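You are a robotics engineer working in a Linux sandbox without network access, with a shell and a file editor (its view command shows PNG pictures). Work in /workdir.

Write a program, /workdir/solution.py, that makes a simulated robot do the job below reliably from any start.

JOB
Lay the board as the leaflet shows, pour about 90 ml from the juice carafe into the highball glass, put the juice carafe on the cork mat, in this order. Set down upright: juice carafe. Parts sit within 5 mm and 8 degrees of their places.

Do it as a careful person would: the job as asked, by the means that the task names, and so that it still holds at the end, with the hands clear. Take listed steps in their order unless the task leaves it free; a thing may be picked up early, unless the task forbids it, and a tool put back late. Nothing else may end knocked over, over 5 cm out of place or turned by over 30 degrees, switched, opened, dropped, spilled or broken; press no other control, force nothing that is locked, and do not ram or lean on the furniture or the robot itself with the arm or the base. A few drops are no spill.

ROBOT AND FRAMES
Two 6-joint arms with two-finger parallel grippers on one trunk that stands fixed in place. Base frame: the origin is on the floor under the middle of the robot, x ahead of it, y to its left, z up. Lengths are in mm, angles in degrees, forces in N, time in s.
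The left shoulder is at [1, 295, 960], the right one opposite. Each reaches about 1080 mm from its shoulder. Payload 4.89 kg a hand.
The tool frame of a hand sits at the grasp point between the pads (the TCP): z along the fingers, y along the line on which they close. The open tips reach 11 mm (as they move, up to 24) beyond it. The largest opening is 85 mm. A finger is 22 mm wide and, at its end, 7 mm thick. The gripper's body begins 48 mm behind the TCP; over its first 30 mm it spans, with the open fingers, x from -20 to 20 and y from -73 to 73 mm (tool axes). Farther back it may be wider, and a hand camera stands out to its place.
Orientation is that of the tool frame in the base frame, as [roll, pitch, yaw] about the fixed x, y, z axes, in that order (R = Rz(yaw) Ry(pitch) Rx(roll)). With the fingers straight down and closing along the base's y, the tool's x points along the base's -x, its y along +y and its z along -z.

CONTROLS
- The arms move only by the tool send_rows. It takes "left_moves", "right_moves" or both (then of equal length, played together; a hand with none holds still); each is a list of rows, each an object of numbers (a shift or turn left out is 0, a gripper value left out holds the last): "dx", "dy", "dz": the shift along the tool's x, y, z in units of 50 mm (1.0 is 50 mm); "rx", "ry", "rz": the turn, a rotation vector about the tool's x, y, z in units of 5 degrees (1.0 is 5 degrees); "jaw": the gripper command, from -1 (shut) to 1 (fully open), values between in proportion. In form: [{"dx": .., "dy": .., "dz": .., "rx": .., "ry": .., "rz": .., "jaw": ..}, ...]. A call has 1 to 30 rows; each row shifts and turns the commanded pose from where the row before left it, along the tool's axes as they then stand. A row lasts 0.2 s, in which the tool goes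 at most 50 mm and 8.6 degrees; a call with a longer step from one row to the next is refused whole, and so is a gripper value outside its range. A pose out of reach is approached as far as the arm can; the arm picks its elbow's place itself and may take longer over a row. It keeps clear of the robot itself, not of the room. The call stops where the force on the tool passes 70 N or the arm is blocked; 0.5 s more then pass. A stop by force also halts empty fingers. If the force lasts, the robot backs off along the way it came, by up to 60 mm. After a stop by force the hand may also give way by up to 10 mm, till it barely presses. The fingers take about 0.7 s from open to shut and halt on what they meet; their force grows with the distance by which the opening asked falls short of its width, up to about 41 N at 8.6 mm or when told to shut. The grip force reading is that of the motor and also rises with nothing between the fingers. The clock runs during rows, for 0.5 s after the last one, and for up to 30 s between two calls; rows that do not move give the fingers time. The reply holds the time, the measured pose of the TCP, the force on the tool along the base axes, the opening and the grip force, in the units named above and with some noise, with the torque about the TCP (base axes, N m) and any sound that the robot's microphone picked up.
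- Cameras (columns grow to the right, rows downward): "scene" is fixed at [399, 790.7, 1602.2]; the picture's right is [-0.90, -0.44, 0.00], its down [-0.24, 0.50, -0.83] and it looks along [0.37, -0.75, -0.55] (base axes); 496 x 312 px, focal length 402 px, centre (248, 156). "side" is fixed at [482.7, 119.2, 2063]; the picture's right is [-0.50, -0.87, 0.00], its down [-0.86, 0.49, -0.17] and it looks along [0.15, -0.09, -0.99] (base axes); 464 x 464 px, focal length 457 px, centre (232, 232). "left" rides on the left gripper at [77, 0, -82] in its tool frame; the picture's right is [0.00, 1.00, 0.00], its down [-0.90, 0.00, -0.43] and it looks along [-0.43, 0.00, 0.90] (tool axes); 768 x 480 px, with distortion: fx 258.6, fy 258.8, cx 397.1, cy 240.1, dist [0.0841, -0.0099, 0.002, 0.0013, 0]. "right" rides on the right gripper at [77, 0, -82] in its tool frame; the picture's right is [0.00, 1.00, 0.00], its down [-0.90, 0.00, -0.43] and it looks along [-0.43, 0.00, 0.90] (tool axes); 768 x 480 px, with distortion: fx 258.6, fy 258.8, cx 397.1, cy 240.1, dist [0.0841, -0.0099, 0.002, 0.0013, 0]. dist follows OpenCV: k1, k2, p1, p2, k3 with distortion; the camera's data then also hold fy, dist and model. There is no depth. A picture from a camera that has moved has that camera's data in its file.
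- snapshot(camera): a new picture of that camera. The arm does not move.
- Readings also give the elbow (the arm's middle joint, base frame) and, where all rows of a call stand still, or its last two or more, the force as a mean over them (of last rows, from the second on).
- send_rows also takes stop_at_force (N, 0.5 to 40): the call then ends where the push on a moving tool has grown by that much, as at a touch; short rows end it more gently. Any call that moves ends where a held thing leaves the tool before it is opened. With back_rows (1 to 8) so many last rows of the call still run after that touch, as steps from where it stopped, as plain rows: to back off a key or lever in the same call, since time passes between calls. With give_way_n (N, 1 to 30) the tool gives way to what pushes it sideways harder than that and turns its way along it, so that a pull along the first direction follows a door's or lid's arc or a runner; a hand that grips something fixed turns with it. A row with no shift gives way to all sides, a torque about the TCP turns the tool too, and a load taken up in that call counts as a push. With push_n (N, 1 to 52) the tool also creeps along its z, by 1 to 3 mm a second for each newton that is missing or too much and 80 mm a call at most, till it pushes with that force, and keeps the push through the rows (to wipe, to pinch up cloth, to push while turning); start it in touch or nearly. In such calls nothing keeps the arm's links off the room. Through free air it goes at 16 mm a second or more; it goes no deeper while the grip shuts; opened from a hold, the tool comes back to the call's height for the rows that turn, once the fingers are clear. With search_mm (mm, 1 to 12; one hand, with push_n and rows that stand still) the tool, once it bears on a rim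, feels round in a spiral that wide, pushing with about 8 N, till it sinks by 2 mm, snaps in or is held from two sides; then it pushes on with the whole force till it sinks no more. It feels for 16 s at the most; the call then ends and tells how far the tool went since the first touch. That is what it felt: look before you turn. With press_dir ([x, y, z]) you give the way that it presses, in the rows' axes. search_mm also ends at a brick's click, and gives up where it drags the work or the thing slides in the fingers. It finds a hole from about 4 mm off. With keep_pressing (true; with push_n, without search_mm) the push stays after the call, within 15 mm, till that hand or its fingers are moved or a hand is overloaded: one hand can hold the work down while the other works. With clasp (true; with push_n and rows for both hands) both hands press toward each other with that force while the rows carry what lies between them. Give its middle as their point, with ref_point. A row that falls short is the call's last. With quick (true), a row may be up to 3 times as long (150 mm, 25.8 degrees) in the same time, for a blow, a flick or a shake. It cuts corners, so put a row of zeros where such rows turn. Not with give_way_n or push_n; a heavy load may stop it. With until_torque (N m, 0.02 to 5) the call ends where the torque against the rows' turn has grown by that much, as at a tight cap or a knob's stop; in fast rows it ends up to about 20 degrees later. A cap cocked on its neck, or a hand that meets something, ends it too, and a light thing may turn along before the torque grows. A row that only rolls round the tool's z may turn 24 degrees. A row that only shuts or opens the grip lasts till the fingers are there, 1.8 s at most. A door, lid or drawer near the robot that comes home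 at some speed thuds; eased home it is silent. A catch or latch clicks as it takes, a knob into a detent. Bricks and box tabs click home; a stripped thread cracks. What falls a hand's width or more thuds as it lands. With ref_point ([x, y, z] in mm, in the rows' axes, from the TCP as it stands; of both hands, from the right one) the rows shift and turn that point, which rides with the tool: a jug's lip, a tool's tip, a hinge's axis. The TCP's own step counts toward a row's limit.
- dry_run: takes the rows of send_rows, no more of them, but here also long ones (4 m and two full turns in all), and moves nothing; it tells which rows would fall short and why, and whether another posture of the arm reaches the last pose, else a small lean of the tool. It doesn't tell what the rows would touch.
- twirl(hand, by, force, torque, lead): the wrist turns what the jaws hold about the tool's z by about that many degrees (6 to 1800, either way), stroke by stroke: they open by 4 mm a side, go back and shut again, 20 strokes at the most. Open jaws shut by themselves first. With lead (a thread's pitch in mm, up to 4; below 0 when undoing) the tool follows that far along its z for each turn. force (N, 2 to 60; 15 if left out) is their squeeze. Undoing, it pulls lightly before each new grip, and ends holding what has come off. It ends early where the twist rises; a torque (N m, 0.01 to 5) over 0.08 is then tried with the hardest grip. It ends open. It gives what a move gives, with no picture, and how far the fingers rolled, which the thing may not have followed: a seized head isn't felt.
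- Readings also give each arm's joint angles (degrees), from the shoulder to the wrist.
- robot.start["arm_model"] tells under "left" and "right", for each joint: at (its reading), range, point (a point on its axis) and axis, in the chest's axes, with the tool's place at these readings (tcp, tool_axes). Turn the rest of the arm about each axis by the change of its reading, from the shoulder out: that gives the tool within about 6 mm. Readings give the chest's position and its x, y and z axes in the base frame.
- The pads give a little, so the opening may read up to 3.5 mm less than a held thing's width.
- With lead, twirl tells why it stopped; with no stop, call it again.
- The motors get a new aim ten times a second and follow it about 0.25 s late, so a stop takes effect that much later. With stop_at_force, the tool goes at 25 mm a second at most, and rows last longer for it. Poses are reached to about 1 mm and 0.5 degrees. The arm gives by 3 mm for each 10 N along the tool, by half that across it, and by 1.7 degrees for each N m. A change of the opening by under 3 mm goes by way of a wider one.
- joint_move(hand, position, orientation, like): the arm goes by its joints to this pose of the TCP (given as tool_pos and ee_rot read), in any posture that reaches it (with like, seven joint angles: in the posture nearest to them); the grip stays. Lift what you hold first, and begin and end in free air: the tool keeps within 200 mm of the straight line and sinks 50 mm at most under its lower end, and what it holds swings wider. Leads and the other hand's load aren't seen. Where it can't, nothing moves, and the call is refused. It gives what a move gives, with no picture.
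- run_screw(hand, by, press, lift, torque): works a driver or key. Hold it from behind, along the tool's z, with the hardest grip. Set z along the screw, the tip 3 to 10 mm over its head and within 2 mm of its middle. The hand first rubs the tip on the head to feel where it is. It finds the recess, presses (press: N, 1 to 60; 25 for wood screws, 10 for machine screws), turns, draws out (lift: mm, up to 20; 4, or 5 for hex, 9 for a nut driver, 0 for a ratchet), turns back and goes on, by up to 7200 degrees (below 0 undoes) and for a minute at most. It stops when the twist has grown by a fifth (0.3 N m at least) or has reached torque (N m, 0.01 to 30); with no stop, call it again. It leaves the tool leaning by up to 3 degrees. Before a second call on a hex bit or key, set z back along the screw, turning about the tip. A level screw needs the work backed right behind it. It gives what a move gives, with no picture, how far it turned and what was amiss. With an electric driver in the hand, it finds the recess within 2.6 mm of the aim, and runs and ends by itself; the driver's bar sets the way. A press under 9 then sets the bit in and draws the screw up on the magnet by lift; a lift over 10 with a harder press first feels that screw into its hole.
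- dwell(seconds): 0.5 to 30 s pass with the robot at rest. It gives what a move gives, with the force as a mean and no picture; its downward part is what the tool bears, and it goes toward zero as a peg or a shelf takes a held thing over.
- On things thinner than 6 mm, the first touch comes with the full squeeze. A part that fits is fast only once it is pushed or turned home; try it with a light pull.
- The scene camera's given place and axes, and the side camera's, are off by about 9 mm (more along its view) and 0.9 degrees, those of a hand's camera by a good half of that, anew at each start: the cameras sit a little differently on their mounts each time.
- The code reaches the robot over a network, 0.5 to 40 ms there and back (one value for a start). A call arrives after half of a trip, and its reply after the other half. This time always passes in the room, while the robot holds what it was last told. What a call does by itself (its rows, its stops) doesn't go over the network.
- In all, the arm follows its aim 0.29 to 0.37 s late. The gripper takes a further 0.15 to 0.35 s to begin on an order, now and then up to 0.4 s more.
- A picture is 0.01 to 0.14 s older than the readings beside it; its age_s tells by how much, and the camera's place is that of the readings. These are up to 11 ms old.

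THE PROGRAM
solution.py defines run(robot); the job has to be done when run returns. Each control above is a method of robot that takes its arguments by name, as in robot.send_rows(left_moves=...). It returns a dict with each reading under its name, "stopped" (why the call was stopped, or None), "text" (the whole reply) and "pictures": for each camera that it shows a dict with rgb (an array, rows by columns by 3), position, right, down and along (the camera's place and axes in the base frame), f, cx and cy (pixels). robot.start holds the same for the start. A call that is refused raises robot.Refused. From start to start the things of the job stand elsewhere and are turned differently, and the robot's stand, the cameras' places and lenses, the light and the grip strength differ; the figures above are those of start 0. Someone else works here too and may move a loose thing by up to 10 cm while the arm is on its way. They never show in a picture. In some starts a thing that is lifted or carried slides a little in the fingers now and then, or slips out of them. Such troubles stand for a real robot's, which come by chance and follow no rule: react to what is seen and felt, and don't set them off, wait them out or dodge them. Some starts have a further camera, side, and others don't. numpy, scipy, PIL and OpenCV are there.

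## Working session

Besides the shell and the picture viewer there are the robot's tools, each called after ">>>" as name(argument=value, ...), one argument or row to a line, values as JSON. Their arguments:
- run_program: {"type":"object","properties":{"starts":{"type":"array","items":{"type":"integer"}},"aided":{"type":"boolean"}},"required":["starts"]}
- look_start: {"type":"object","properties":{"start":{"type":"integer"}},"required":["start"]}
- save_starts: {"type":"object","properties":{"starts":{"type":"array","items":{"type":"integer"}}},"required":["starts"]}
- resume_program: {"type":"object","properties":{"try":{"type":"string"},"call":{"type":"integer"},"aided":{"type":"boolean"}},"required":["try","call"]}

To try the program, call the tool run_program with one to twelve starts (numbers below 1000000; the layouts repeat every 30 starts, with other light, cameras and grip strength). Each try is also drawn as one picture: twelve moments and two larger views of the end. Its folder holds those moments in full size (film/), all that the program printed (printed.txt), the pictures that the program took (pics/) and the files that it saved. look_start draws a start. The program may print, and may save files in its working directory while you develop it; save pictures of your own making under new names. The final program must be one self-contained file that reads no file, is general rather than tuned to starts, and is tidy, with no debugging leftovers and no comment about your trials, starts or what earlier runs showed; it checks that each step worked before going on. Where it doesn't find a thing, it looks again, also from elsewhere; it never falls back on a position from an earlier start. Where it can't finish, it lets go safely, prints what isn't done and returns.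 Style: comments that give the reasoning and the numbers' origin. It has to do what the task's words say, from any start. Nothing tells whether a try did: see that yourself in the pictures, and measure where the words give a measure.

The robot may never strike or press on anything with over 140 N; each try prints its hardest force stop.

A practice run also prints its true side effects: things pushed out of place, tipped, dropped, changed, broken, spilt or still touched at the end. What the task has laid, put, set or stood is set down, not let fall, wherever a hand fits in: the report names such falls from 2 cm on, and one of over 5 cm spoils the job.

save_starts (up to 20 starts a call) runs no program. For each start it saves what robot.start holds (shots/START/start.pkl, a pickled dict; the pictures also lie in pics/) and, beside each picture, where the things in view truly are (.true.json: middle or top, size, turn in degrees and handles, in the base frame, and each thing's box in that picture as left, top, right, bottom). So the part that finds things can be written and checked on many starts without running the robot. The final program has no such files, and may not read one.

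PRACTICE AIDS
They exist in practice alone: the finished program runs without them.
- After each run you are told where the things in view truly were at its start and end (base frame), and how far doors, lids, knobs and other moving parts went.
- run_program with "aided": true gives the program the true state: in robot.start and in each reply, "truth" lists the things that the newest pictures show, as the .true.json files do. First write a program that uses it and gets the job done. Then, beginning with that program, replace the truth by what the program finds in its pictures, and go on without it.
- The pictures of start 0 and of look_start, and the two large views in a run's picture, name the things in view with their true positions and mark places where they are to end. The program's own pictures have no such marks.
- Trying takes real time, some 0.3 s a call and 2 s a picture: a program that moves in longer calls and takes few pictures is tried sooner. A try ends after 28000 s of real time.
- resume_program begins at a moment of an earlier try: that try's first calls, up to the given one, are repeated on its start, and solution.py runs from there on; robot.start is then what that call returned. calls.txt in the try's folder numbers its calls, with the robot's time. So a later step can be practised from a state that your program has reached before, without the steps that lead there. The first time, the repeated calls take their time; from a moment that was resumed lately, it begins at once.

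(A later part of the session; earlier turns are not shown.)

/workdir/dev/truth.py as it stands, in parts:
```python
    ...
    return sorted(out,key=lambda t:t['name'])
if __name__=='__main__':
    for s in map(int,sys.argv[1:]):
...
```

View /workdir/v/side0.png

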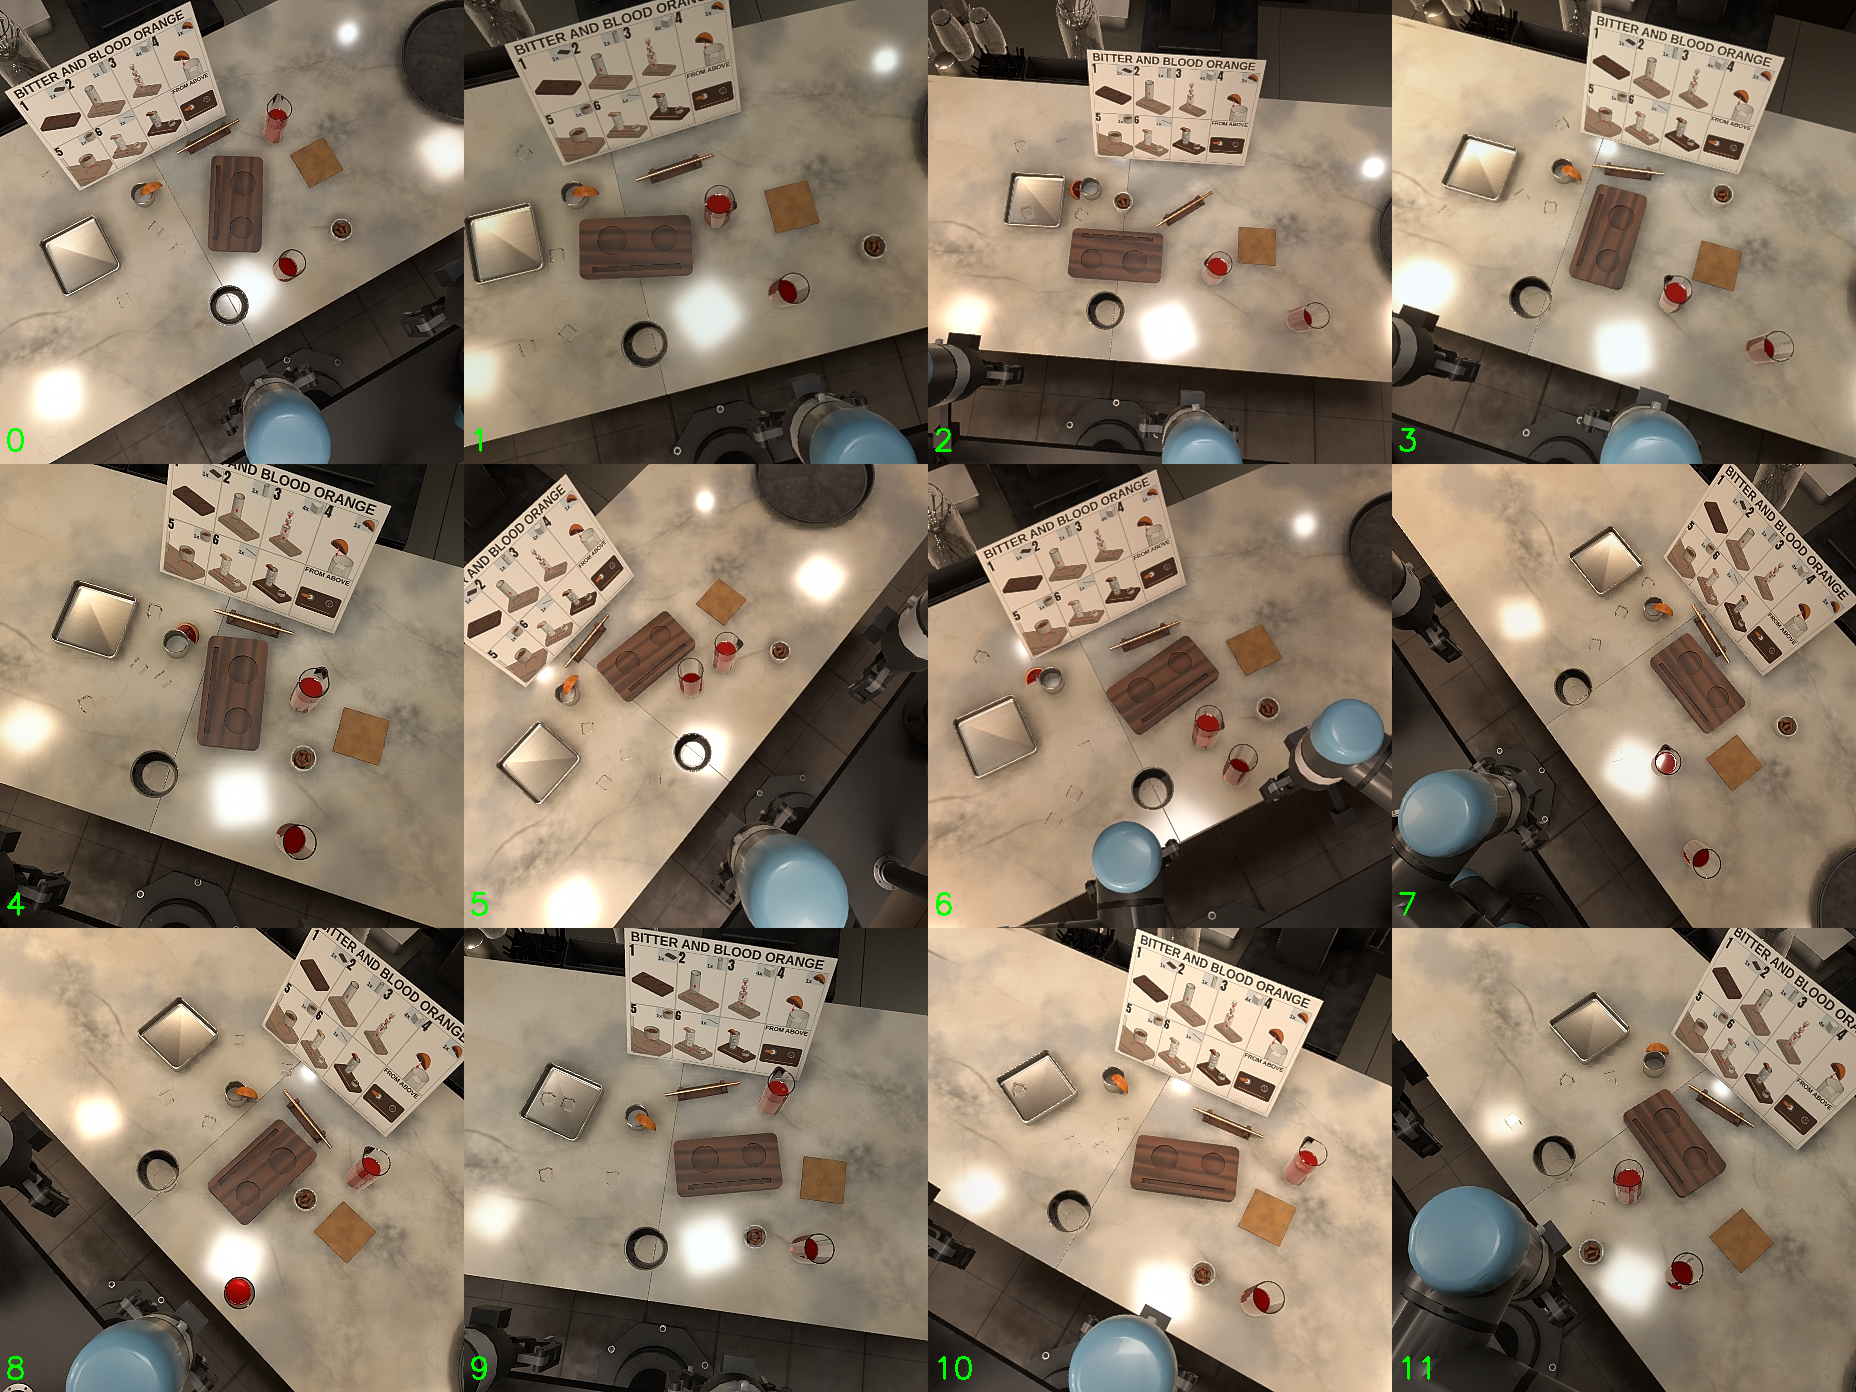

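View /workdir/v/side12.png

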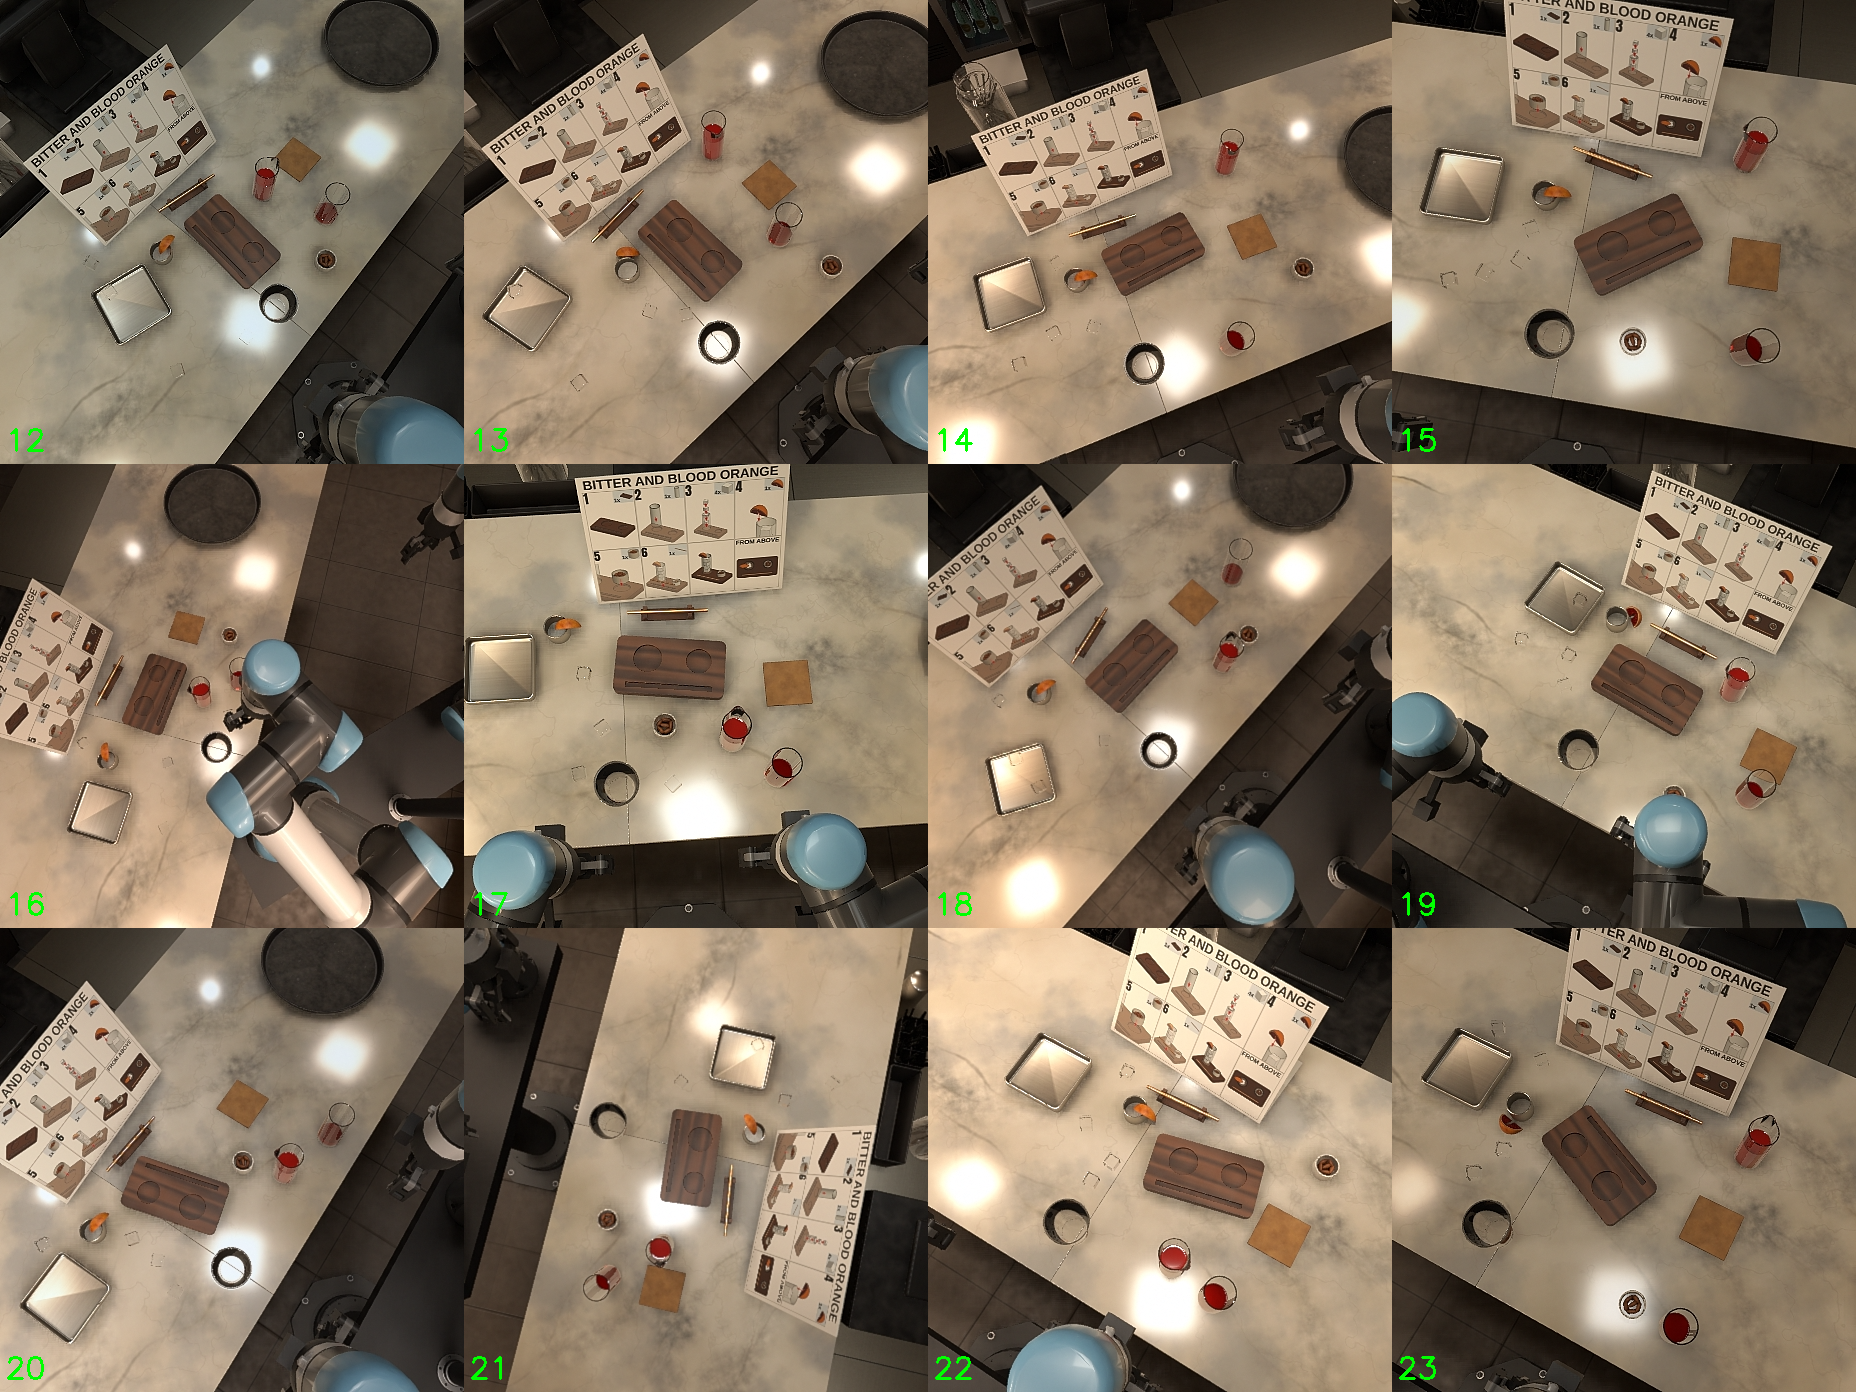

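```bash
cd /workdir; python3 - <<'E'
import pickle,numpy as np
for s in range(30):
    d=pickle.load(open(f'shots/{s}/start.pkl','rb'))
    P=d['pictures']
    print(s,d['chest position'],d['left_tool_pos'],d['right_tool_pos'],[(k,P[k]['rgb'].shape[:2],P[k]['f'],np.round(P[k]['position']).astype(int).tolist()) if k in('side','scene') else (P[k]['f'],P[k]['rgb'].shape[:2]) for k in P if k!='left'])
E
```

```text
0 [-0.1, -0.1, 959.9] [366.9, 126.1, 1341.7] [355.4, -155.6, 1377.9] [('scene', (312, 496), 402.3, [399, 791, 1602]), (258.6, (480, 768)), ('side', (464, 464), 456.8, [483, 119, 2063])]
1 [-0.1, 0.2, 960.1] [342.9, 181.4, 1362.1] [375.3, -98.1, 1341.7] [('scene', (312, 496), 335.3, [294, 634, 1666]), (258.6, (480, 768)), ('side', (464, 464), 520.0, [506, 10, 2058])]
2 [0.0, -0.0, 959.9] [372.6, 107.5, 1342.1] [319.8, -219.7, 1342.0] [('scene', (312, 496), 428.6, [198, -1089, 1943]), (258.6, (480, 768)), ('side', (464, 464), 444.1, [414, -171, 2086])]
3 [-0.1, -0.0, 959.9] [363.0, 136.8, 1342.0] [355.1, -156.7, 1342.1] [('scene', (312, 496), 327.7, [342, 457, 1842]), (258.6, (480, 768)), ('side', (464, 464), 456.5, [408, -117, 1998])]
4 [-0.1, -0.0, 960.1] [345.3, 177.0, 1341.9] [353.1, -161.1, 1342.0] [('scene', (312, 496), 340.6, [331, 587, 1663]), (258.6, (480, 768)), ('side', (464, 464), 489.0, [484, -52, 1963])]
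5 [-0.0, -0.1, 960.0] [346.8, 173.8, 1341.9] [359.8, -145.0, 1368.6] [('scene', (312, 496), 358.0, [473, -478, 1825]), (258.6, (480, 768)), ('side', (464, 464), 396.2, [452, 168, 1957])]
6 [0.2, 0.1, 959.9] [352.8, 161.3, 1341.9] [364.9, -131.1, 1341.8] [('scene', (312, 496), 428.6, [357, -504, 1862]), (258.6, (480, 768)), ('side', (464, 464), 637.4, [280, 156, 2332])]
7 [-0.1, 0.1, 960.2] [375.7, 97.0, 1342.0] [325.0, -211.8, 1341.8] [('scene', (312, 496), 351.8, [389, -852, 1718]), (258.6, (480, 768)), ('side', (464, 464), 430.0, [464, -284, 2014])]
8 [-0.1, 0.1, 960.2] [367.9, 123.6, 1369.5] [356.3, -154.1, 1342.0] [('scene', (312, 496), 383.6, [386, 663, 1564]), (258.6, (480, 768)), ('side', (464, 464), 447.3, [455, -153, 1960])]
9 [0.2, 0.1, 959.9] [362.5, 138.3, 1341.9] [358.4, -148.6, 1383.5] [('scene', (312, 496), 428.6, [351, 709, 2080]), (258.6, (480, 768)), ('side', (464, 464), 472.4, [502, -87, 2026])]
10 [-0.1, 0.0, 960.2] [358.8, 148.0, 1387.8] [358.7, -148.2, 1342.0] [('scene', (312, 496), 341.8, [407, 747, 1611]), (258.6, (480, 768)), ('side', (464, 464), 470.7, [400, -161, 1981])]
11 [0.0, -0.1, 960.2] [362.3, 139.2, 1391.5] [371.0, -113.1, 1342.0] [('scene', (312, 496), 325.0, [311, 567, 1670]), (258.6, (480, 768)), ('side', (464, 464), 461.4, [426, -222, 1942])]
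12 [-0.0, -0.2, 960.2] [356.5, 153.6, 1389.1] [326.4, -210.0, 1341.7] [('scene', (312, 496), 360.9, [455, -546, 1893]), (258.6, (480, 768)), ('side', (464, 464), 429.5, [502, 196, 2010])]
13 [0.0, 0.0, 960.0] [346.5, 174.5, 1372.6] [374.9, -99.6, 1341.8] [('scene', (312, 496), 425.6, [486, -365, 1891]), (258.6, (480, 768)), ('side', (464, 464), 465.7, [462, 307, 2033])]
14 [-0.1, 0.0, 960.1] [362.1, 139.6, 1392.9] [335.5, -194.6, 1398.7] [('scene', (312, 496), 329.9, [450, -598, 1887]), (258.6, (480, 768)), ('side', (464, 464), 443.7, [427, 4, 2044])]
15 [0.1, 0.0, 960.1] [363.6, 135.3, 1364.0] [328.3, -207.4, 1342.0] [('scene', (312, 496), 416.8, [355, -735, 1639]), (258.6, (480, 768)), ('side', (464, 464), 526.5, [445, -132, 2001])]
16 [0.0, 0.0, 960.0] [328.9, 341.4, 1365.0] [512.8, -282.0, 1229.5] [('scene', (312, 496), 428.6, [628, -328, 1968]), (258.6, (480, 768)), ('side', (464, 464), 394.7, [194, 481, 2153])]
17 [-0.1, 0.1, 960.2] [355.4, 155.6, 1341.9] [351.7, -164.1, 1342.0] [('scene', (312, 496), 358.9, [382, 385, 1818]), (258.6, (480, 768)), ('side', (464, 464), 637.4, [338, -25, 2290])]
18 [-0.2, 0.1, 959.9] [354.3, 158.0, 1341.9] [344.8, -177.6, 1341.9] [('scene', (312, 496), 428.6, [220, -617, 2160]), (258.6, (480, 768)), ('side', (464, 464), 406.7, [470, 156, 2010])]
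19 [0.2, 0.2, 960.0] [341.2, 184.8, 1342.0] [365.0, -131.9, 1378.0] [('scene', (312, 496), 359.1, [314, 622, 1725]), (258.6, (480, 768)), ('side', (464, 464), 612.6, [271, -123, 2313])]
20 [-0.2, 0.1, 960.0] [346.8, 173.9, 1395.0] [351.6, -164.3, 1342.1] [('scene', (312, 496), 387.5, [450, -514, 1923]), (258.6, (480, 768)), ('side', (464, 464), 457.7, [469, 173, 2059])]
21 [0.2, -0.0, 960.0] [357.0, 152.2, 1341.9] [357.5, -150.6, 1342.0] [('scene', (312, 496), 424.6, [300, -691, 2150]), (258.6, (480, 768)), ('side', (464, 464), 432.3, [748, -132, 2052])]
22 [-0.0, -0.1, 959.9] [388.0, 5.7, 1342.0] [364.4, -303.7, 1341.8] [('scene', (312, 496), 428.6, [223, -862, 1637]), (258.6, (480, 768)), ('side', (464, 464), 512.3, [421, -350, 2008])]
23 [-0.0, -0.1, 959.9] [355.3, 155.5, 1396.1] [348.4, -170.8, 1341.8] [('scene', (312, 496), 386.3, [459, -712, 1650]), (258.6, (480, 768)), ('side', (464, 464), 537.2, [456, -211, 2022])]
24 [-0.0, -0.0, 960.0] [349.9, 167.8, 1372.5] [346.7, -174.0, 1373.4] [('scene', (312, 496), 328.8, [463, -508, 1848]), (258.6, (480, 768)), ('side', (464, 464), 440.8, [310, 144, 1985])]
25 [0.0, -0.0, 960.0] [368.6, 120.7, 1341.6] [335.5, -195.2, 1341.8] [('scene', (312, 496), 428.6, [381, -736, 1657]), (258.6, (480, 768)), ('side', (464, 464), 467.3, [463, 13, 1992])]
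26 [0.1, 0.0, 960.0] [333.5, 198.3, 1341.9] [377.8, -88.3, 1341.8] [('scene', (312, 496), 428.6, [260, 1095, 1750]), (258.6, (480, 768)), ('side', (464, 464), 505.3, [472, -140, 1981])]
27 [0.1, -0.0, 960.0] [382.6, 64.7, 1341.7] [352.7, -317.0, 1341.9] [('scene', (312, 496), 428.6, [184, -775, 2141]), (258.6, (480, 768)), ('side', (464, 464), 447.7, [496, -7, 2041])]
28 [-0.0, 0.0, 960.0] [365.9, 129.4, 1390.5] [363.6, -135.3, 1341.8] [('scene', (312, 496), 351.8, [451, 559, 1786]), (258.6, (480, 768)), ('side', (464, 464), 454.7, [337, -98, 1985])]
29 [-0.0, -0.0, 960.0] [371.8, 111.4, 1342.0] [348.5, -170.5, 1341.9] [('scene', (312, 496), 416.1, [421, -466, 1824]), (258.6, (480, 768)), ('side', (464, 464), 637.4, [367, -71, 2329])]
```

```bash
cd /workdir; cat > dev/base0.py <<'E'
import numpy as np, time, pickle, cv2
from scipy.spatial.transform import Rotation as Rot
def pose(r,h): return np.array(r[h+'_tool_pos'],float), Rot.from_euler('xyz',r[h+'_ee_rot'],degrees=True).as_matrix()
class Bot:
    def __init__(s,robot):
        s.robot=robot; s.r=robot.start; s.log=[]
    def rows(s,p0,R0,p1,R1,step=45,ang=8,jaw=None):
        rv=Rot.from_matrix(R0.T@R1).as_rotvec()
        n=max(1,int(np.ceil(max(np.linalg.norm(p1-p0)/step,np.degrees(np.linalg.norm(rv))/ang))))
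        out=[];R=R0
        for i in range(n):
            d=R.T@(p1-p0)/n/50; w=np.degrees(rv)/n/5
            row=dict(dx=d[0],dy=d[1],dz=d[2],rx=w[0],ry=w[1],rz=w[2])
            if jaw is not None: row['jaw']=jaw
            out.append({k:float(v) for k,v in row.items()}); R=R@Rot.from_rotvec(rv/n).as_matrix()
        return out
    def go(s,h,p,R=None,step=45,ang=8,jaw=None,**kw):
        p0,R0=pose(s.r,h); p=np.array(p,float); R=R0 if R is None else R
        rows=s.rows(p0,R0,p,R,step,ang,jaw)
        for i in range(0,len(rows),30):
            t=time.time(); s.r=s.robot.send_rows(**{h+'_moves':rows[i:i+30]},**kw)
            if s.r['stopped']: break
        p1,R1=pose(s.r,h)
        print('go',h,p.round(1),'err',(p1-p).round(1),np.degrees(Rot.from_matrix(R.T@R1).as_rotvec()).round(2),s.r['stopped'],s.r[h+'_joint angles'],'w',s.r[h+'_width'],'F',s.r[h+'_ft_force'],list(s.r['pictures']),'t',s.r['time'],'real %.1f'%(time.time()-t))
    def snap(s,c):
        t=time.time(); r=s.robot.snapshot(camera=c); s.log.append(r); print('snap',len(s.log)-1,c,list(r.keys())[:6],'real %.1f'%(time.time()-t)); return r
    def save(s,name='log.pkl'): pickle.dump(s.log,open(name,'wb'))
def down(az=0,tilt=0):
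    """tool pointing down, leaning by tilt toward azimuth az; camera on the side opposite az"""
    return Rot.from_euler('z',az,degrees=True).as_matrix()@Rot.from_euler('y',-tilt,degrees=True).as_matrix()@np.diag([-1.,1,-1])
def cam_at(target,az,pitch,dist,flip=False):
    """camera axis leaning by pitch from straight down toward azimuth az"""
    R=down(az,pitch-25.47) if not flip else down(az,pitch+25.47)@np.diag([-1.,-1,1])
    a=R@np.array([-0.43,0,0.9028]); c=np.array(target,float)-a*dist
    return c-R@np.array([77,0,-82.]),R
E
cat dev/base0.py > solution.py; cat >> solution.py <<'E'
def run(robot):
    print(dir(robot))
    import os,sys; print(os.cpu_count(), sys.version)
    b=Bot(robot)
    b.go('right',[355,-400,1342])
    b.go('left',[600,100,1300],down(0,0)); r=b.snap('left'); print(r['text']); print(b.r['text'])
    b.go('left',[800,30,1250],down(0,10)); b.snap('left')
    b.go('left',[870,30,1200],down(0,20)); b.snap('left')
    b.snap('scene'); b.snap('side')
    print(robot.dry_run(left_moves=[dict(dx=-4.0)]))
    print(b.log[-1].get('truth'))
    b.save()
E
```

```text
(no output)
```

>>> run_program(
  starts=[0],
  aided=true,
)

```text
start 0: the program ran to its end; ended at 6 s after 10 calls; force stops 0; side effects: none; picture: runs/003_start0/film.png
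truly, at the start (base frame, mm): serving board middle [723.0, -27.0, 956.0], turned 149.0 degrees; highball glass middle [522.0, -51.0, 1017.0], turned 94.0 degrees; large ice cube middle [687.0, 155.0, 959.0], turned -164.0 degrees; large ice cube middle [1006.0, 347.0, 959.0], turned 108.0 degrees; large ice cube middle [643.0, 320.0, 959.0], turned 91.0 degrees; large ice cube middle [761.0, 176.0, 959.0], turned 111.0 degrees; notched orange wedge middle [848.0, 139.0, 983.0], turned -93.0 degrees; almond ramekin middle [540.0, -216.0, 962.0], turned -157.0 degrees; copper straw middle [908.0, -49.0, 965.0], turned -89.0 degrees; juice carafe middle [840.0, -203.0, 1018.0], turned 65.0 degrees; cork mat top [720.0, -260.0, 950.0], turned -90.0 degrees; rocks glass middle [510.0, 110.0, 1002.0], turned -79.0 degrees
truly, at the end (base frame, mm): serving board middle [723.0, -27.0, 956.0], turned 149.0 degrees; highball glass middle [522.0, -51.0, 1017.0], turned 94.0 degrees; large ice cube middle [687.0, 155.0, 959.0], turned -164.0 degrees; large ice cube middle [1006.0, 347.0, 959.0], turned 108.0 degrees; large ice cube middle [643.0, 320.0, 959.0], turned 91.0 degrees; large ice cube middle [761.0, 176.0, 959.0], turned 111.0 degrees; notched orange wedge middle [848.0, 139.0, 983.0], turned -93.0 degrees; almond ramekin middle [540.0, -216.0, 962.0], turned -157.0 degrees; copper straw middle [908.0, -49.0, 965.0], turned -89.0 degrees; juice carafe middle [840.0, -203.0, 1018.0], turned 65.0 degrees; cork mat top [720.0, -260.0, 950.0], turned -90.0 degrees; garnish cup middle [849.0, 164.0, 965.0], turned -93.0 degrees; rocks glass middle [510.0, 110.0, 1002.0], turned -79.0 degrees; straw rest middle [908.0, -49.0, 955.0], turned -89.0 degrees; drink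 leaflet middle [1038.0, 90.0, 1078.0], turned -90.0 degrees; ice pan middle [790.0, 365.0, 958.0], turned -90.0 degrees
 'size': [420.0, 193.0, 265.0], 'yaw': -90.0, 'tilt': 0, 'foot_top_z': [945.0, 1210.0]}, {'name': 'ice pan', 'centre': [790.0, 365.0, 958.0], 'size': [150.0, 150.0, 26.0], 'yaw': -90.0, 'tilt': 0, 'foot_top_z': [945.0, 971.0]}], 'pictures': {}}
[{'name': 'serving board', 'centre': [723.0, -27.0, 956.0], 'size': [240.0, 130.0, 22.0], 'yaw': 149.0, 'tilt': 0, 'foot_top_z': [945.0, 967.0]}, {'name': 'highball glass', 'centre': [522.0, -51.0, 1017.0], 'size': [59.0, 59.0, 145.0], 'yaw': 94.0, 'tilt': 0, 'foot_top_z': [945.0, 1090.0]}, {'name': 'large ice cube', 'centre': [687.0, 155.0, 959.0], 'size': [28.0, 28.0, 28.0], 'yaw': -164.0, 'tilt': 0, 'foot_top_z': [945.0, 973.0]}, {'name': 'large ice cube', 'centre': [1006.0, 347.0, 959.0], 'size': [28.0, 28.0, 28.0], 'yaw': 108.0, 'tilt': 0, 'foot_top_z': [945.0, 973.0]}, {'name': 'large ice cube', 'centre': [643.0, 320.0, 959.0], 'size': [28.0, 28.0, 28.0], 'yaw': 91.0, 'tilt': 0, 'foot_top_z': [945.0, 973.0]}, {'name': 'large ice cube', 'centre': [761.0, 176.0, 959.0], 'size': [28.0, 28.0, 28.0], 'yaw': 111.0, 'tilt': 0, 'foot_top_z': [945.0, 973.0]}, {'name': 'notched orange wedge', 'centre': [848.0, 139.0, 983.0], 'size': [58.0, 23.0, 31.0], 'yaw': -93.0, 'tilt': 0, 'foot_top_z': [968.0, 999.0]}, {'name': 'almond ramekin', 'centre': [540.0, -216.0, 962.0], 'size': [52.0, 52.0, 34.0], 'yaw': -157.0, 'tilt': 0, 'foot_top_z': [945.0, 979.0]}, {'name': 'copper straw', 'centre': [908.0, -49.0, 965.0], 'size': [180.0, 8.0, 8.0], 'yaw': -89.0, 'tilt': 0, 'foot_top_z': [961.0, 969.0]}, {'name': 'juice carafe', 'centre': [840.0, -203.0, 1018.0], 'size': [58.0, 58.0, 145.0], 'yaw': 65.0, 'tilt': 0, 'foot_top_z': [945.0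, 1090.0]}, {'name': 'cork mat', 'top': [720.0, -260.0, 950.0], 'size': [100.0, 100.0], 'yaw': -90.0}, {'name': 'garnish cup', 'centre': [849.0, 164.0, 965.0], 'size': [54.0, 54.0, 40.0], 'yaw': -93.0, 'tilt': 0, 'foot_top_z': [945.0, 985.0]}, {'name': 'rocks glass', 'centre': [510.0, 110.0, 1002.0], 'size': [89.0, 89.0, 115.0], 'yaw': -79.0, 'tilt': 0, 'foot_top_z': [945.0, 1060.0]}, {'name': 'straw rest', 'centre': [908.0, -49.0, 955.0], 'size': [120.0, 28.0, 21.0], 'yaw': -89.0, 'tilt': 0, 'foot_top_z': [945.0, 966.0]}, {'name': 'drink leaflet', 'centre': [1038.0, 90.0, 1078.0], 'size': [420.0, 193.0, 265.0], 'yaw': -90.0, 'tilt': 0, 'foot_top_z': [945.0, 1210.0]}, {'name': 'ice pan', 'centre': [790.0, 365.0, 958.0], 'size': [150.0, 150.0, 26.0], 'yaw': -90.0, 'tilt': 0, 'foot_top_z': [945.0, 971.0]}]
```

```bash
cd /workdir; ls -R runs/003_start0; cut -c1-900 runs/003_start0/printed.txt; cat runs/003_start0/calls.txt | cut -c1-200
```

```text
runs/003_start0:
calls.txt
film
film.png
log.pkl
pics
printed.txt
solution.py

runs/003_start0/film:
00_0s.png
01_0s.png
02_5s.png
03_5s.png
04_5s.png
05_5s.png
06_6s.png
07_6s.png
08_6s.png
09_6s.png
10_6s.png
11_6s.png

runs/003_start0/pics:
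000_left.json
000_left.png
000_right.json
000_right.png
000_scene.json
000_scene.png
000_side.json
000_side.png
003_left.json
003_left.png
006_left.json
006_left.png
008_left.json
008_left.png
009_scene.json
009_scene.png
010_side.json
010_side.png
['Refused', '__class__', '__delattr__', '__dict__', '__dir__', '__doc__', '__eq__', '__firstlineno__', '__format__', '__ge__', '__getattr__', '__getattribute__', '__getstate__', '__gt__', '__hash__', '__init__', '__init_subclass__', '__le__', '__lt__', '__module__', '__ne__', '__new__', '__reduce__', '__reduce_ex__', '__repr__', '__setattr__', '__sizeof__', '__static_attributes__', '__str__', '__subclasshook__', '__weakref__', '_answer', '_n', 'start']
2 3.13.15 (main, Aug  5 2026, 12:25:43) [GCC 15.3.0]
go right [ 355. -400. 1342.] err [-1.  -0.3 -0.5] [-0.3 -0.   0. ] None [-23.5, -21.6, 0.0, 75.9, 54.3, 89.7, -23.5] w 84.8 F [-0.2, -0.4, 0.9] [] t 1.9 real 1.5
go left [ 600.  100. 1300.] err [ 0.6  0.4 -1.3] [-0.   0.1  0. ] None [18.3, 23.9, 0.0, 36.7, 60.5, 90.0, 18.2] w 85.0 F [0.5, 0.9, 0.4] [] t 3.8 real 1.3
snap 0 left ['stopped', 'text', 'taken', 'truth', 'pictures'] real 0.9
taken
time: 3.8
left_tool_pos: [600.6, 100.4, 1298.7]
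left_ee_rot: [180.0, -0.1, 180.0]
left_ft_force: [0.5, 0.9, 0.4]
left_wrist_torque: [0.02, 0.02, 0.01]
left_width: 85.0
left_gripper_force: 0.1
left_joint angles: [18.3, 23.9, 0.0, 36.7, 60.5, 90.0, 18.2]
left_elbow: [223.7, 359.0, 1349.6]
right_tool_pos: [354.3, -400.5, 1341.5]
right_ee_rot: [180.0, 0.0, 180.0]
right_ft_force: [0.1, 0.4, 0.5]
right_wrist_torque: [-0.04, 0.01, 0.01]
right_width: 84.8
right_gripper_force: 0.1
right_joint angles: [-23.2, -21.5, 0.0, 76.0, 54.4, 90.0, -23.2]
right_elbow: [-81.2, -350.2, 1355.4]
left joints allow a turn about the tool's z of: [190.0, -150.0]
chest position: [-0.2, -0.1, 959.9]
chest axes: [[1.0, -0.0001, 0.0001], [0.0001, 1.0, 0.0], [-0.0001, 0.0, 1.0]]
go left [ 800.   30. 1250.] err [-82.6  29.1  17.3] [ 0.   3.7 -0. ] None [19.1, 47.7, 0.0, 2.3, 56.0, 92.0, 19.0] w 85.0 F [0.8, 0.8, -0.6] [] t 5.3 real 1.1
snap 1 left ['stopped', 'text', 'taken', 'truth', 'pictures'] real 1.0
go left [ 870.   30. 1200.] err [-126.1   24.7   55.2] [ 0.3  10.9  -0.03] None [19.0, 48.8, 0.0, 3.6, 61.1, 92.7, 18.8] w 85.0 F [1.0, 0.4, 0.5] [] t 6.3 real 0.8
snap 2 left ['stopped', 'text', 'taken', 'truth', 'pictures'] real 0.9
snap 3 scene ['stopped', 'text', 'taken', 'truth', 'pictures'] real 0.3
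snap 4 side ['stopped', 'text', 'taken', 'truth', 'pictures'] real 0.4
{'stopped': None, 'text': 'left hand would fall short: row 1 (row 1: joint 3 at its end (1 is at the shoulder); short by 198.0 mm and 0.0 degrees; no clear posture reaches the last pose from here)', 'left hand would fall short': 'row 1 (row 1: joint 3 at its end (1 is at the shoulder); short by 198.0 mm and 0.0 degrees; no clear posture reaches the last pose from here)', 'truth': [{'name': 'serving board', 'centre': [723.0, -27.0, 956.0], 'size': [240.0, 130.0, 22.0], 'yaw': 149.0, 'tilt': 0, 'foot_top_z': [945.0, 967.0]}, {'name': 'highball glass', 'centre': [522.0, -51.0, 1017.0], 'size': [59.0, 59.0, 145.0], 'yaw': 94.0, 'tilt': 0, 'foot_top_z': [945.0, 1090.0]}, {'name': 'large ice cube', 'centre': [687.0, 155.0, 959.0], 'size': [28.0, 28.0, 28.0], 'yaw': -164.0, 'tilt': 0, 'foot_top_z': [945.0, 973.0]}, {'name': 'large ice cube', 'centre': [1006.0, 347.0, 959.0], 'size': [28.0, 28.0
[{'name': 'serving board', 'centre': [723.0, -27.0, 956.0], 'size': [240.0, 130.0, 22.0], 'yaw': 149.0, 'tilt': 0, 'foot_top_z': [945.0, 967.0]}, {'name': 'highball glass', 'centre': [522.0, -51.0, 1017.0], 'size': [59.0, 59.0, 145.0], 'yaw': 94.0, 'tilt': 0, 'foot_top_z': [945.0, 1090.0]}, {'name': 'large ice cube', 'centre': [687.0, 155.0, 959.0], 'size': [28.0, 28.0, 28.0], 'yaw': -164.0, 'tilt': 0, 'foot_top_z': [945.0, 973.0]}, {'name': 'large ice cube', 'centre': [1006.0, 347.0, 959.0], 'size': [28.0, 28.0, 28.0], 'yaw': 108.0, 'tilt': 0, 'foot_top_z': [945.0, 973.0]}, {'name': 'large ice cube', 'centre': [643.0, 320.0, 959.0], 'size': [28.0, 28.0, 28.0], 'yaw': 91.0, 'tilt': 0, 'foot_top_z': [945.0, 973.0]}, {'name': 'large ice cube', 'centre': [761.0, 176.0, 959.0], 'size': [28.0, 28.0, 28.0], 'yaw': 111.0, 'tilt':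 0, 'foot_top_z': [945.0, 973.0]}, {'name': 'notched orange wedge'
1 1.9 s send_rows
2 3.8 s send_rows
3 3.8 s snapshot
4 5.3 s send_rows
5 5.3 s snapshot
6 6.3 s send_rows
7 6.4 s snapshot
8 6.4 s snapshot
9 6.4 s snapshot
10 6.5 s dry_run
```

View /workdir/runs/003_start0/film.png

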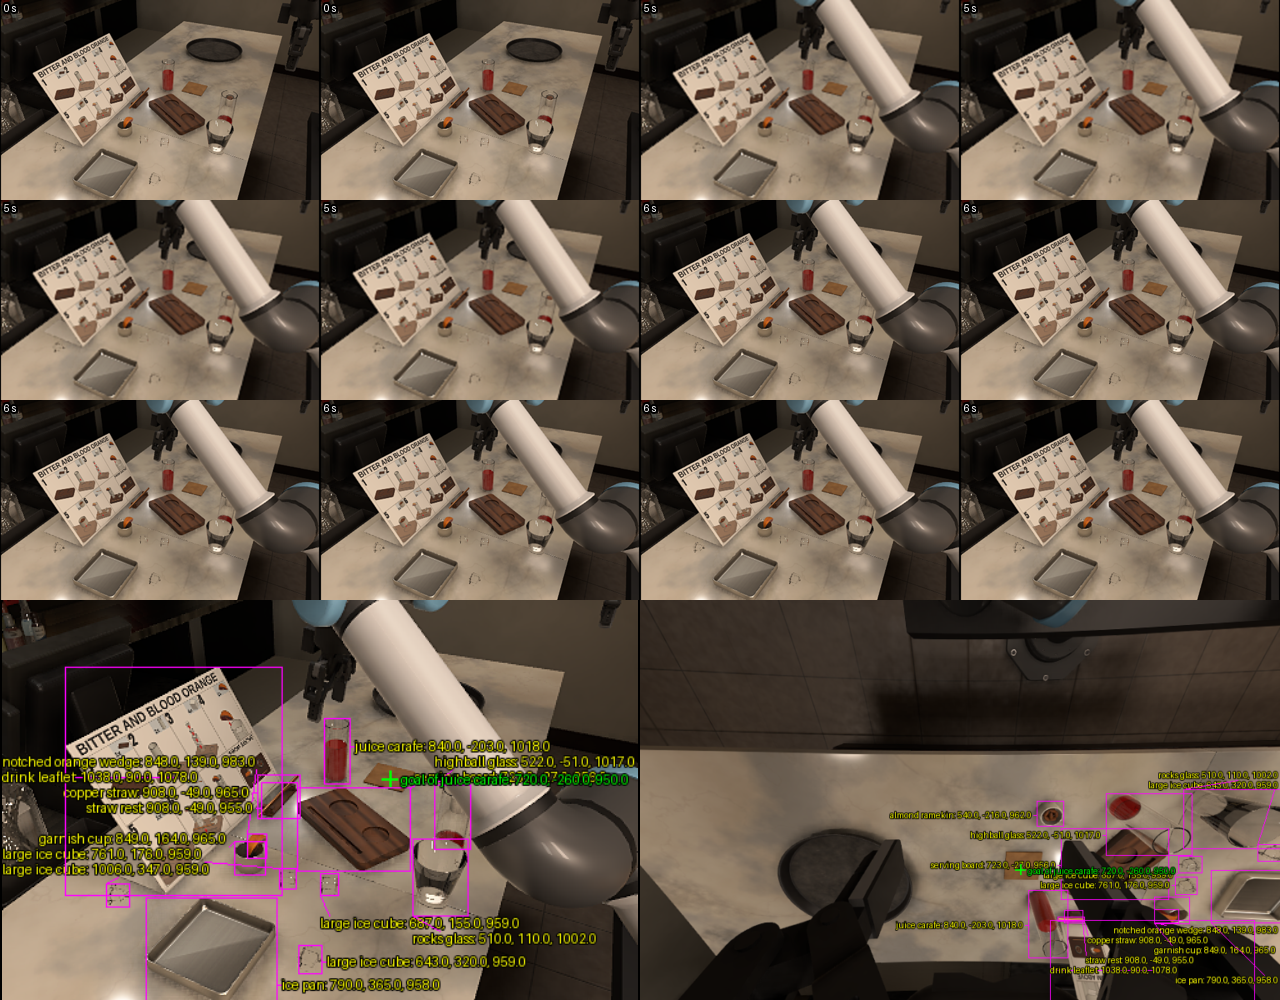

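```bash
cd /workdir; python3 - <<'E'
import pickle,numpy as np
from scipy.spatial.transform import Rotation as Rot
np.set_printoptions(suppress=True,precision=2,linewidth=200)
for s in (0,16,7):
  d=pickle.load(open(f'shots/{s}/start.pkl','rb'))
  print(d['left_ee_rot'],d['right_ee_rot'],d['left_joint angles'],d['right_joint angles'])
  for h in('left','right'):
    m=d['arm_model'][h]; P=np.array(m['point']+[m['tcp']]); A=np.array(m['axis']+m['tool_axes'])
    for j in range(7):
        if j==2: continue
        R=Rot.from_rotvec(A[j]*np.radians(-m['at'][j])).as_matrix()
        P[j+1:]=(P[j+1:]-P[j])@R.T+P[j]; A[j+1:]=A[j+1:]@R.T
    print(h,P.round(1).tolist(),A.round(2).tolist())
E
```

```text
[180.0, 0.0, 180.0] [-180.0, 0.0, 180.0] [25.4, -4.6, 0.0, 63.9, 59.3, 90.0, 25.4] [22.1, -5.3, 0.0, 58.1, 52.8, 90.0, 22.1]
left [[60.0, 420.0, 0.0], [60.0, 282.0, 0.0], [60.0, 282.0, 0.0], [60.0, 413.0, 425.0], [59.9, 413.0, 817.0], [59.9, 286.0, 817.0], [159.8, 186.0, 817.0], [159.9, 43.9, 817.1]] [[0.0, 0.0, -1.0], [-0.0, 1.0, 0.0], [0.0, 0.0, 0.0], [-0.0, 1.0, 0.0], [0.0, -1.0, -0.0], [1.0, 0.0, -0.0], [-0.0, 1.0, 0.0], [-1.0, -0.0, -0.0], [0.0, 0.0, -1.0], [0.0, -1.0, -0.0]]
right [[60.0, -420.0, 0.0], [60.0, -282.0, 0.0], [60.0, -282.0, 0.0], [60.0, -413.0, 425.0], [60.0, -413.0, 817.0], [60.0, -285.9, 817.0], [160.0, -185.9, 817.0], [160.0, -43.8, 817.0]] [[0.0, 0.0, 1.0], [0.0, 1.0, 0.0], [0.0, 0.0, 0.0], [0.0, 1.0, 0.0], [-0.0, -1.0, -0.0], [-1.0, 0.0, 0.0], [0.0, 1.0, 0.0], [-1.0, 0.0, -0.0], [-0.0, -0.0, 1.0], [0.0, 1.0, 0.0]]
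[180.0, 0.0, -180.0] [-180.0, 0.0, 180.0] [-12.3, -21.4, 0.0, 71.5, 50.2, 90.0, -12.3] [0.5, -3.8, 0.0, 80.9, 77.1, 90.0, 0.5]
left [[60.0, 420.0, 0.0], [60.1, 282.0, 0.0], [60.1, 282.0, 0.0], [60.0, 413.0, 425.0], [60.0, 413.0, 816.9], [60.0, 286.1, 816.9], [160.0, 186.1, 817.0], [160.0, 44.1, 817.0]] [[0.0, 0.0, -1.0], [-0.0, 1.0, 0.0], [0.0, 0.0, 0.0], [-0.0, 1.0, -0.0], [0.0, -1.0, -0.0], [1.0, 0.0, 0.0], [-0.0, 1.0, -0.0], [-1.0, -0.0, -0.0], [0.0, -0.0, -1.0], [0.0, -1.0, 0.0]]
right [[60.0, -420.0, 0.0], [60.0, -282.0, 0.0], [60.0, -282.0, 0.0], [60.0, -413.1, 425.0], [60.1, -413.0, 817.0], [60.2, -286.0, 817.0], [160.2, -186.0, 817.0], [160.2, -44.0, 817.0]] [[0.0, 0.0, 1.0], [0.0, 1.0, 0.0], [0.0, 0.0, 0.0], [0.0, 1.0, -0.0], [-0.0, -1.0, -0.0], [-1.0, 0.0, 0.0], [0.0, 1.0, 0.0], [-1.0, 0.0, 0.0], [0.0, -0.0, 1.0], [0.0, 1.0, 0.0]]
[-180.0, 0.0, -180.0] [180.0, 0.0, 180.0] [28.4, -0.9, 0.0, 60.3, 59.5, 90.0, 28.4] [14.8, -16.1, 0.0, 72.8, 56.7, 90.0, 14.8]
left [[60.0, 420.0, 0.0], [60.0, 282.0, 0.0], [60.0, 282.0, 0.0], [60.0, 413.0, 425.0], [60.1, 413.0, 817.0], [60.2, 286.0, 817.0], [160.1, 186.0, 817.0], [160.1, 44.0, 817.0]] [[0.0, 0.0, -1.0], [-0.0, 1.0, 0.0], [0.0, 0.0, 0.0], [-0.0, 1.0, 0.0], [0.0, -1.0, -0.0], [1.0, 0.0, -0.0], [0.0, 1.0, -0.0], [-1.0, 0.0, 0.0], [-0.0, -0.0, -1.0], [-0.0, -1.0, 0.0]]
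right [[60.0, -420.0, 0.0], [60.0, -282.1, 0.0], [60.0, -282.1, 0.0], [60.0, -413.0, 425.0], [60.0, -413.0, 817.0], [60.0, -286.0, 817.0], [160.0, -186.0, 817.0], [160.0, -44.0, 817.0]] [[0.0, 0.0, 1.0], [-0.0, 1.0, 0.0], [0.0, 0.0, 0.0], [-0.0, 1.0, 0.0], [0.0, -1.0, -0.0], [-1.0, -0.0, -0.0], [-0.0, 1.0, -0.0], [-1.0, -0.0, -0.0], [-0.0, 0.0, 1.0], [-0.0, 1.0, -0.0]]
```

>>> look_start(
  start=16,
)

```text
time: 0.0
left_tool_pos: [328.9, 341.4, 1365.0]
left_ee_rot: [180.0, 0.0, -180.0]
left_ft_force: [0.2, -0.5, -0.3]
left_wrist_torque: [0.0, 0.01, -0.02]
left_width: 85.4
left_gripper_force: 0.1
left_joint angles: [-12.3, -21.4, 0.0, 71.5, 50.2, 90.0, -12.3]
left_elbow: [-88.5, 379.1, 1357.2]
right_tool_pos: [512.8, -282.0, 1229.5]
right_ee_rot: [-180.0, 0.0, 180.0]
right_ft_force: [0.1, 0.4, 0.1]
right_wrist_torque: [-0.02, -0.01, -0.01]
right_width: 85.3
right_gripper_force: 0.1
right_joint angles: [0.5, -3.8, 0.0, 80.9, 77.1, 90.0, 0.5]
right_elbow: [33.2, -413.1, 1384.9]
chest position: [0.0, 0.0, 960.0]
chest axes: [[1.0, -0.0001, 0.0], [0.0001, 1.0, 0.0], [0.0, 0.0, 1.0]]
pictures: runs/004_start16/pics/000_scene.png, runs/004_start16/pics/000_right.png, runs/004_start16/pics/000_left.png, runs/004_start16/pics/000_side.png
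```

```bash
cd /workdir; cat > dev/mont.py <<'E'
import cv2,numpy as np,sys
def mont(ims,out,cols=2,scale=1.0,label=None):
    ims=[cv2.imread(i) if isinstance(i,str) else i for i in ims]
    ims=[cv2.cvtColor(i,cv2.COLOR_GRAY2BGR) if i.ndim==2 else i for i in ims]
    if scale!=1: ims=[cv2.resize(i,None,fx=scale,fy=scale,interpolation=cv2.INTER_AREA if scale<1 else cv2.INTER_CUBIC) for i in ims]
    H=max(i.shape[0] for i in ims);W=max(i.shape[1] for i in ims);rows=-(-len(ims)//cols)
    M=np.zeros((rows*H,cols*W,3),np.uint8)
    for k,i in enumerate(ims):
        y,x=k//cols*H,k%cols*W; M[y:y+i.shape[0],x:x+i.shape[1]]=i
        if label: cv2.putText(M,str(label[k]),(x+3,y+13),0,0.45,(0,255,0),1)
    cv2.imwrite(out,M)
if __name__=='__main__':
    mont(sys.argv[4:],sys.argv[1],int(sys.argv[2]),float(sys.argv[3]),[a.split('/')[-1][:-4] for a in sys.argv[4:]])
E
python3 dev/mont.py v/a.png 2 1 shots/16/pics/000_{left,right,scene,side}.png
```

```text
(no output)
```

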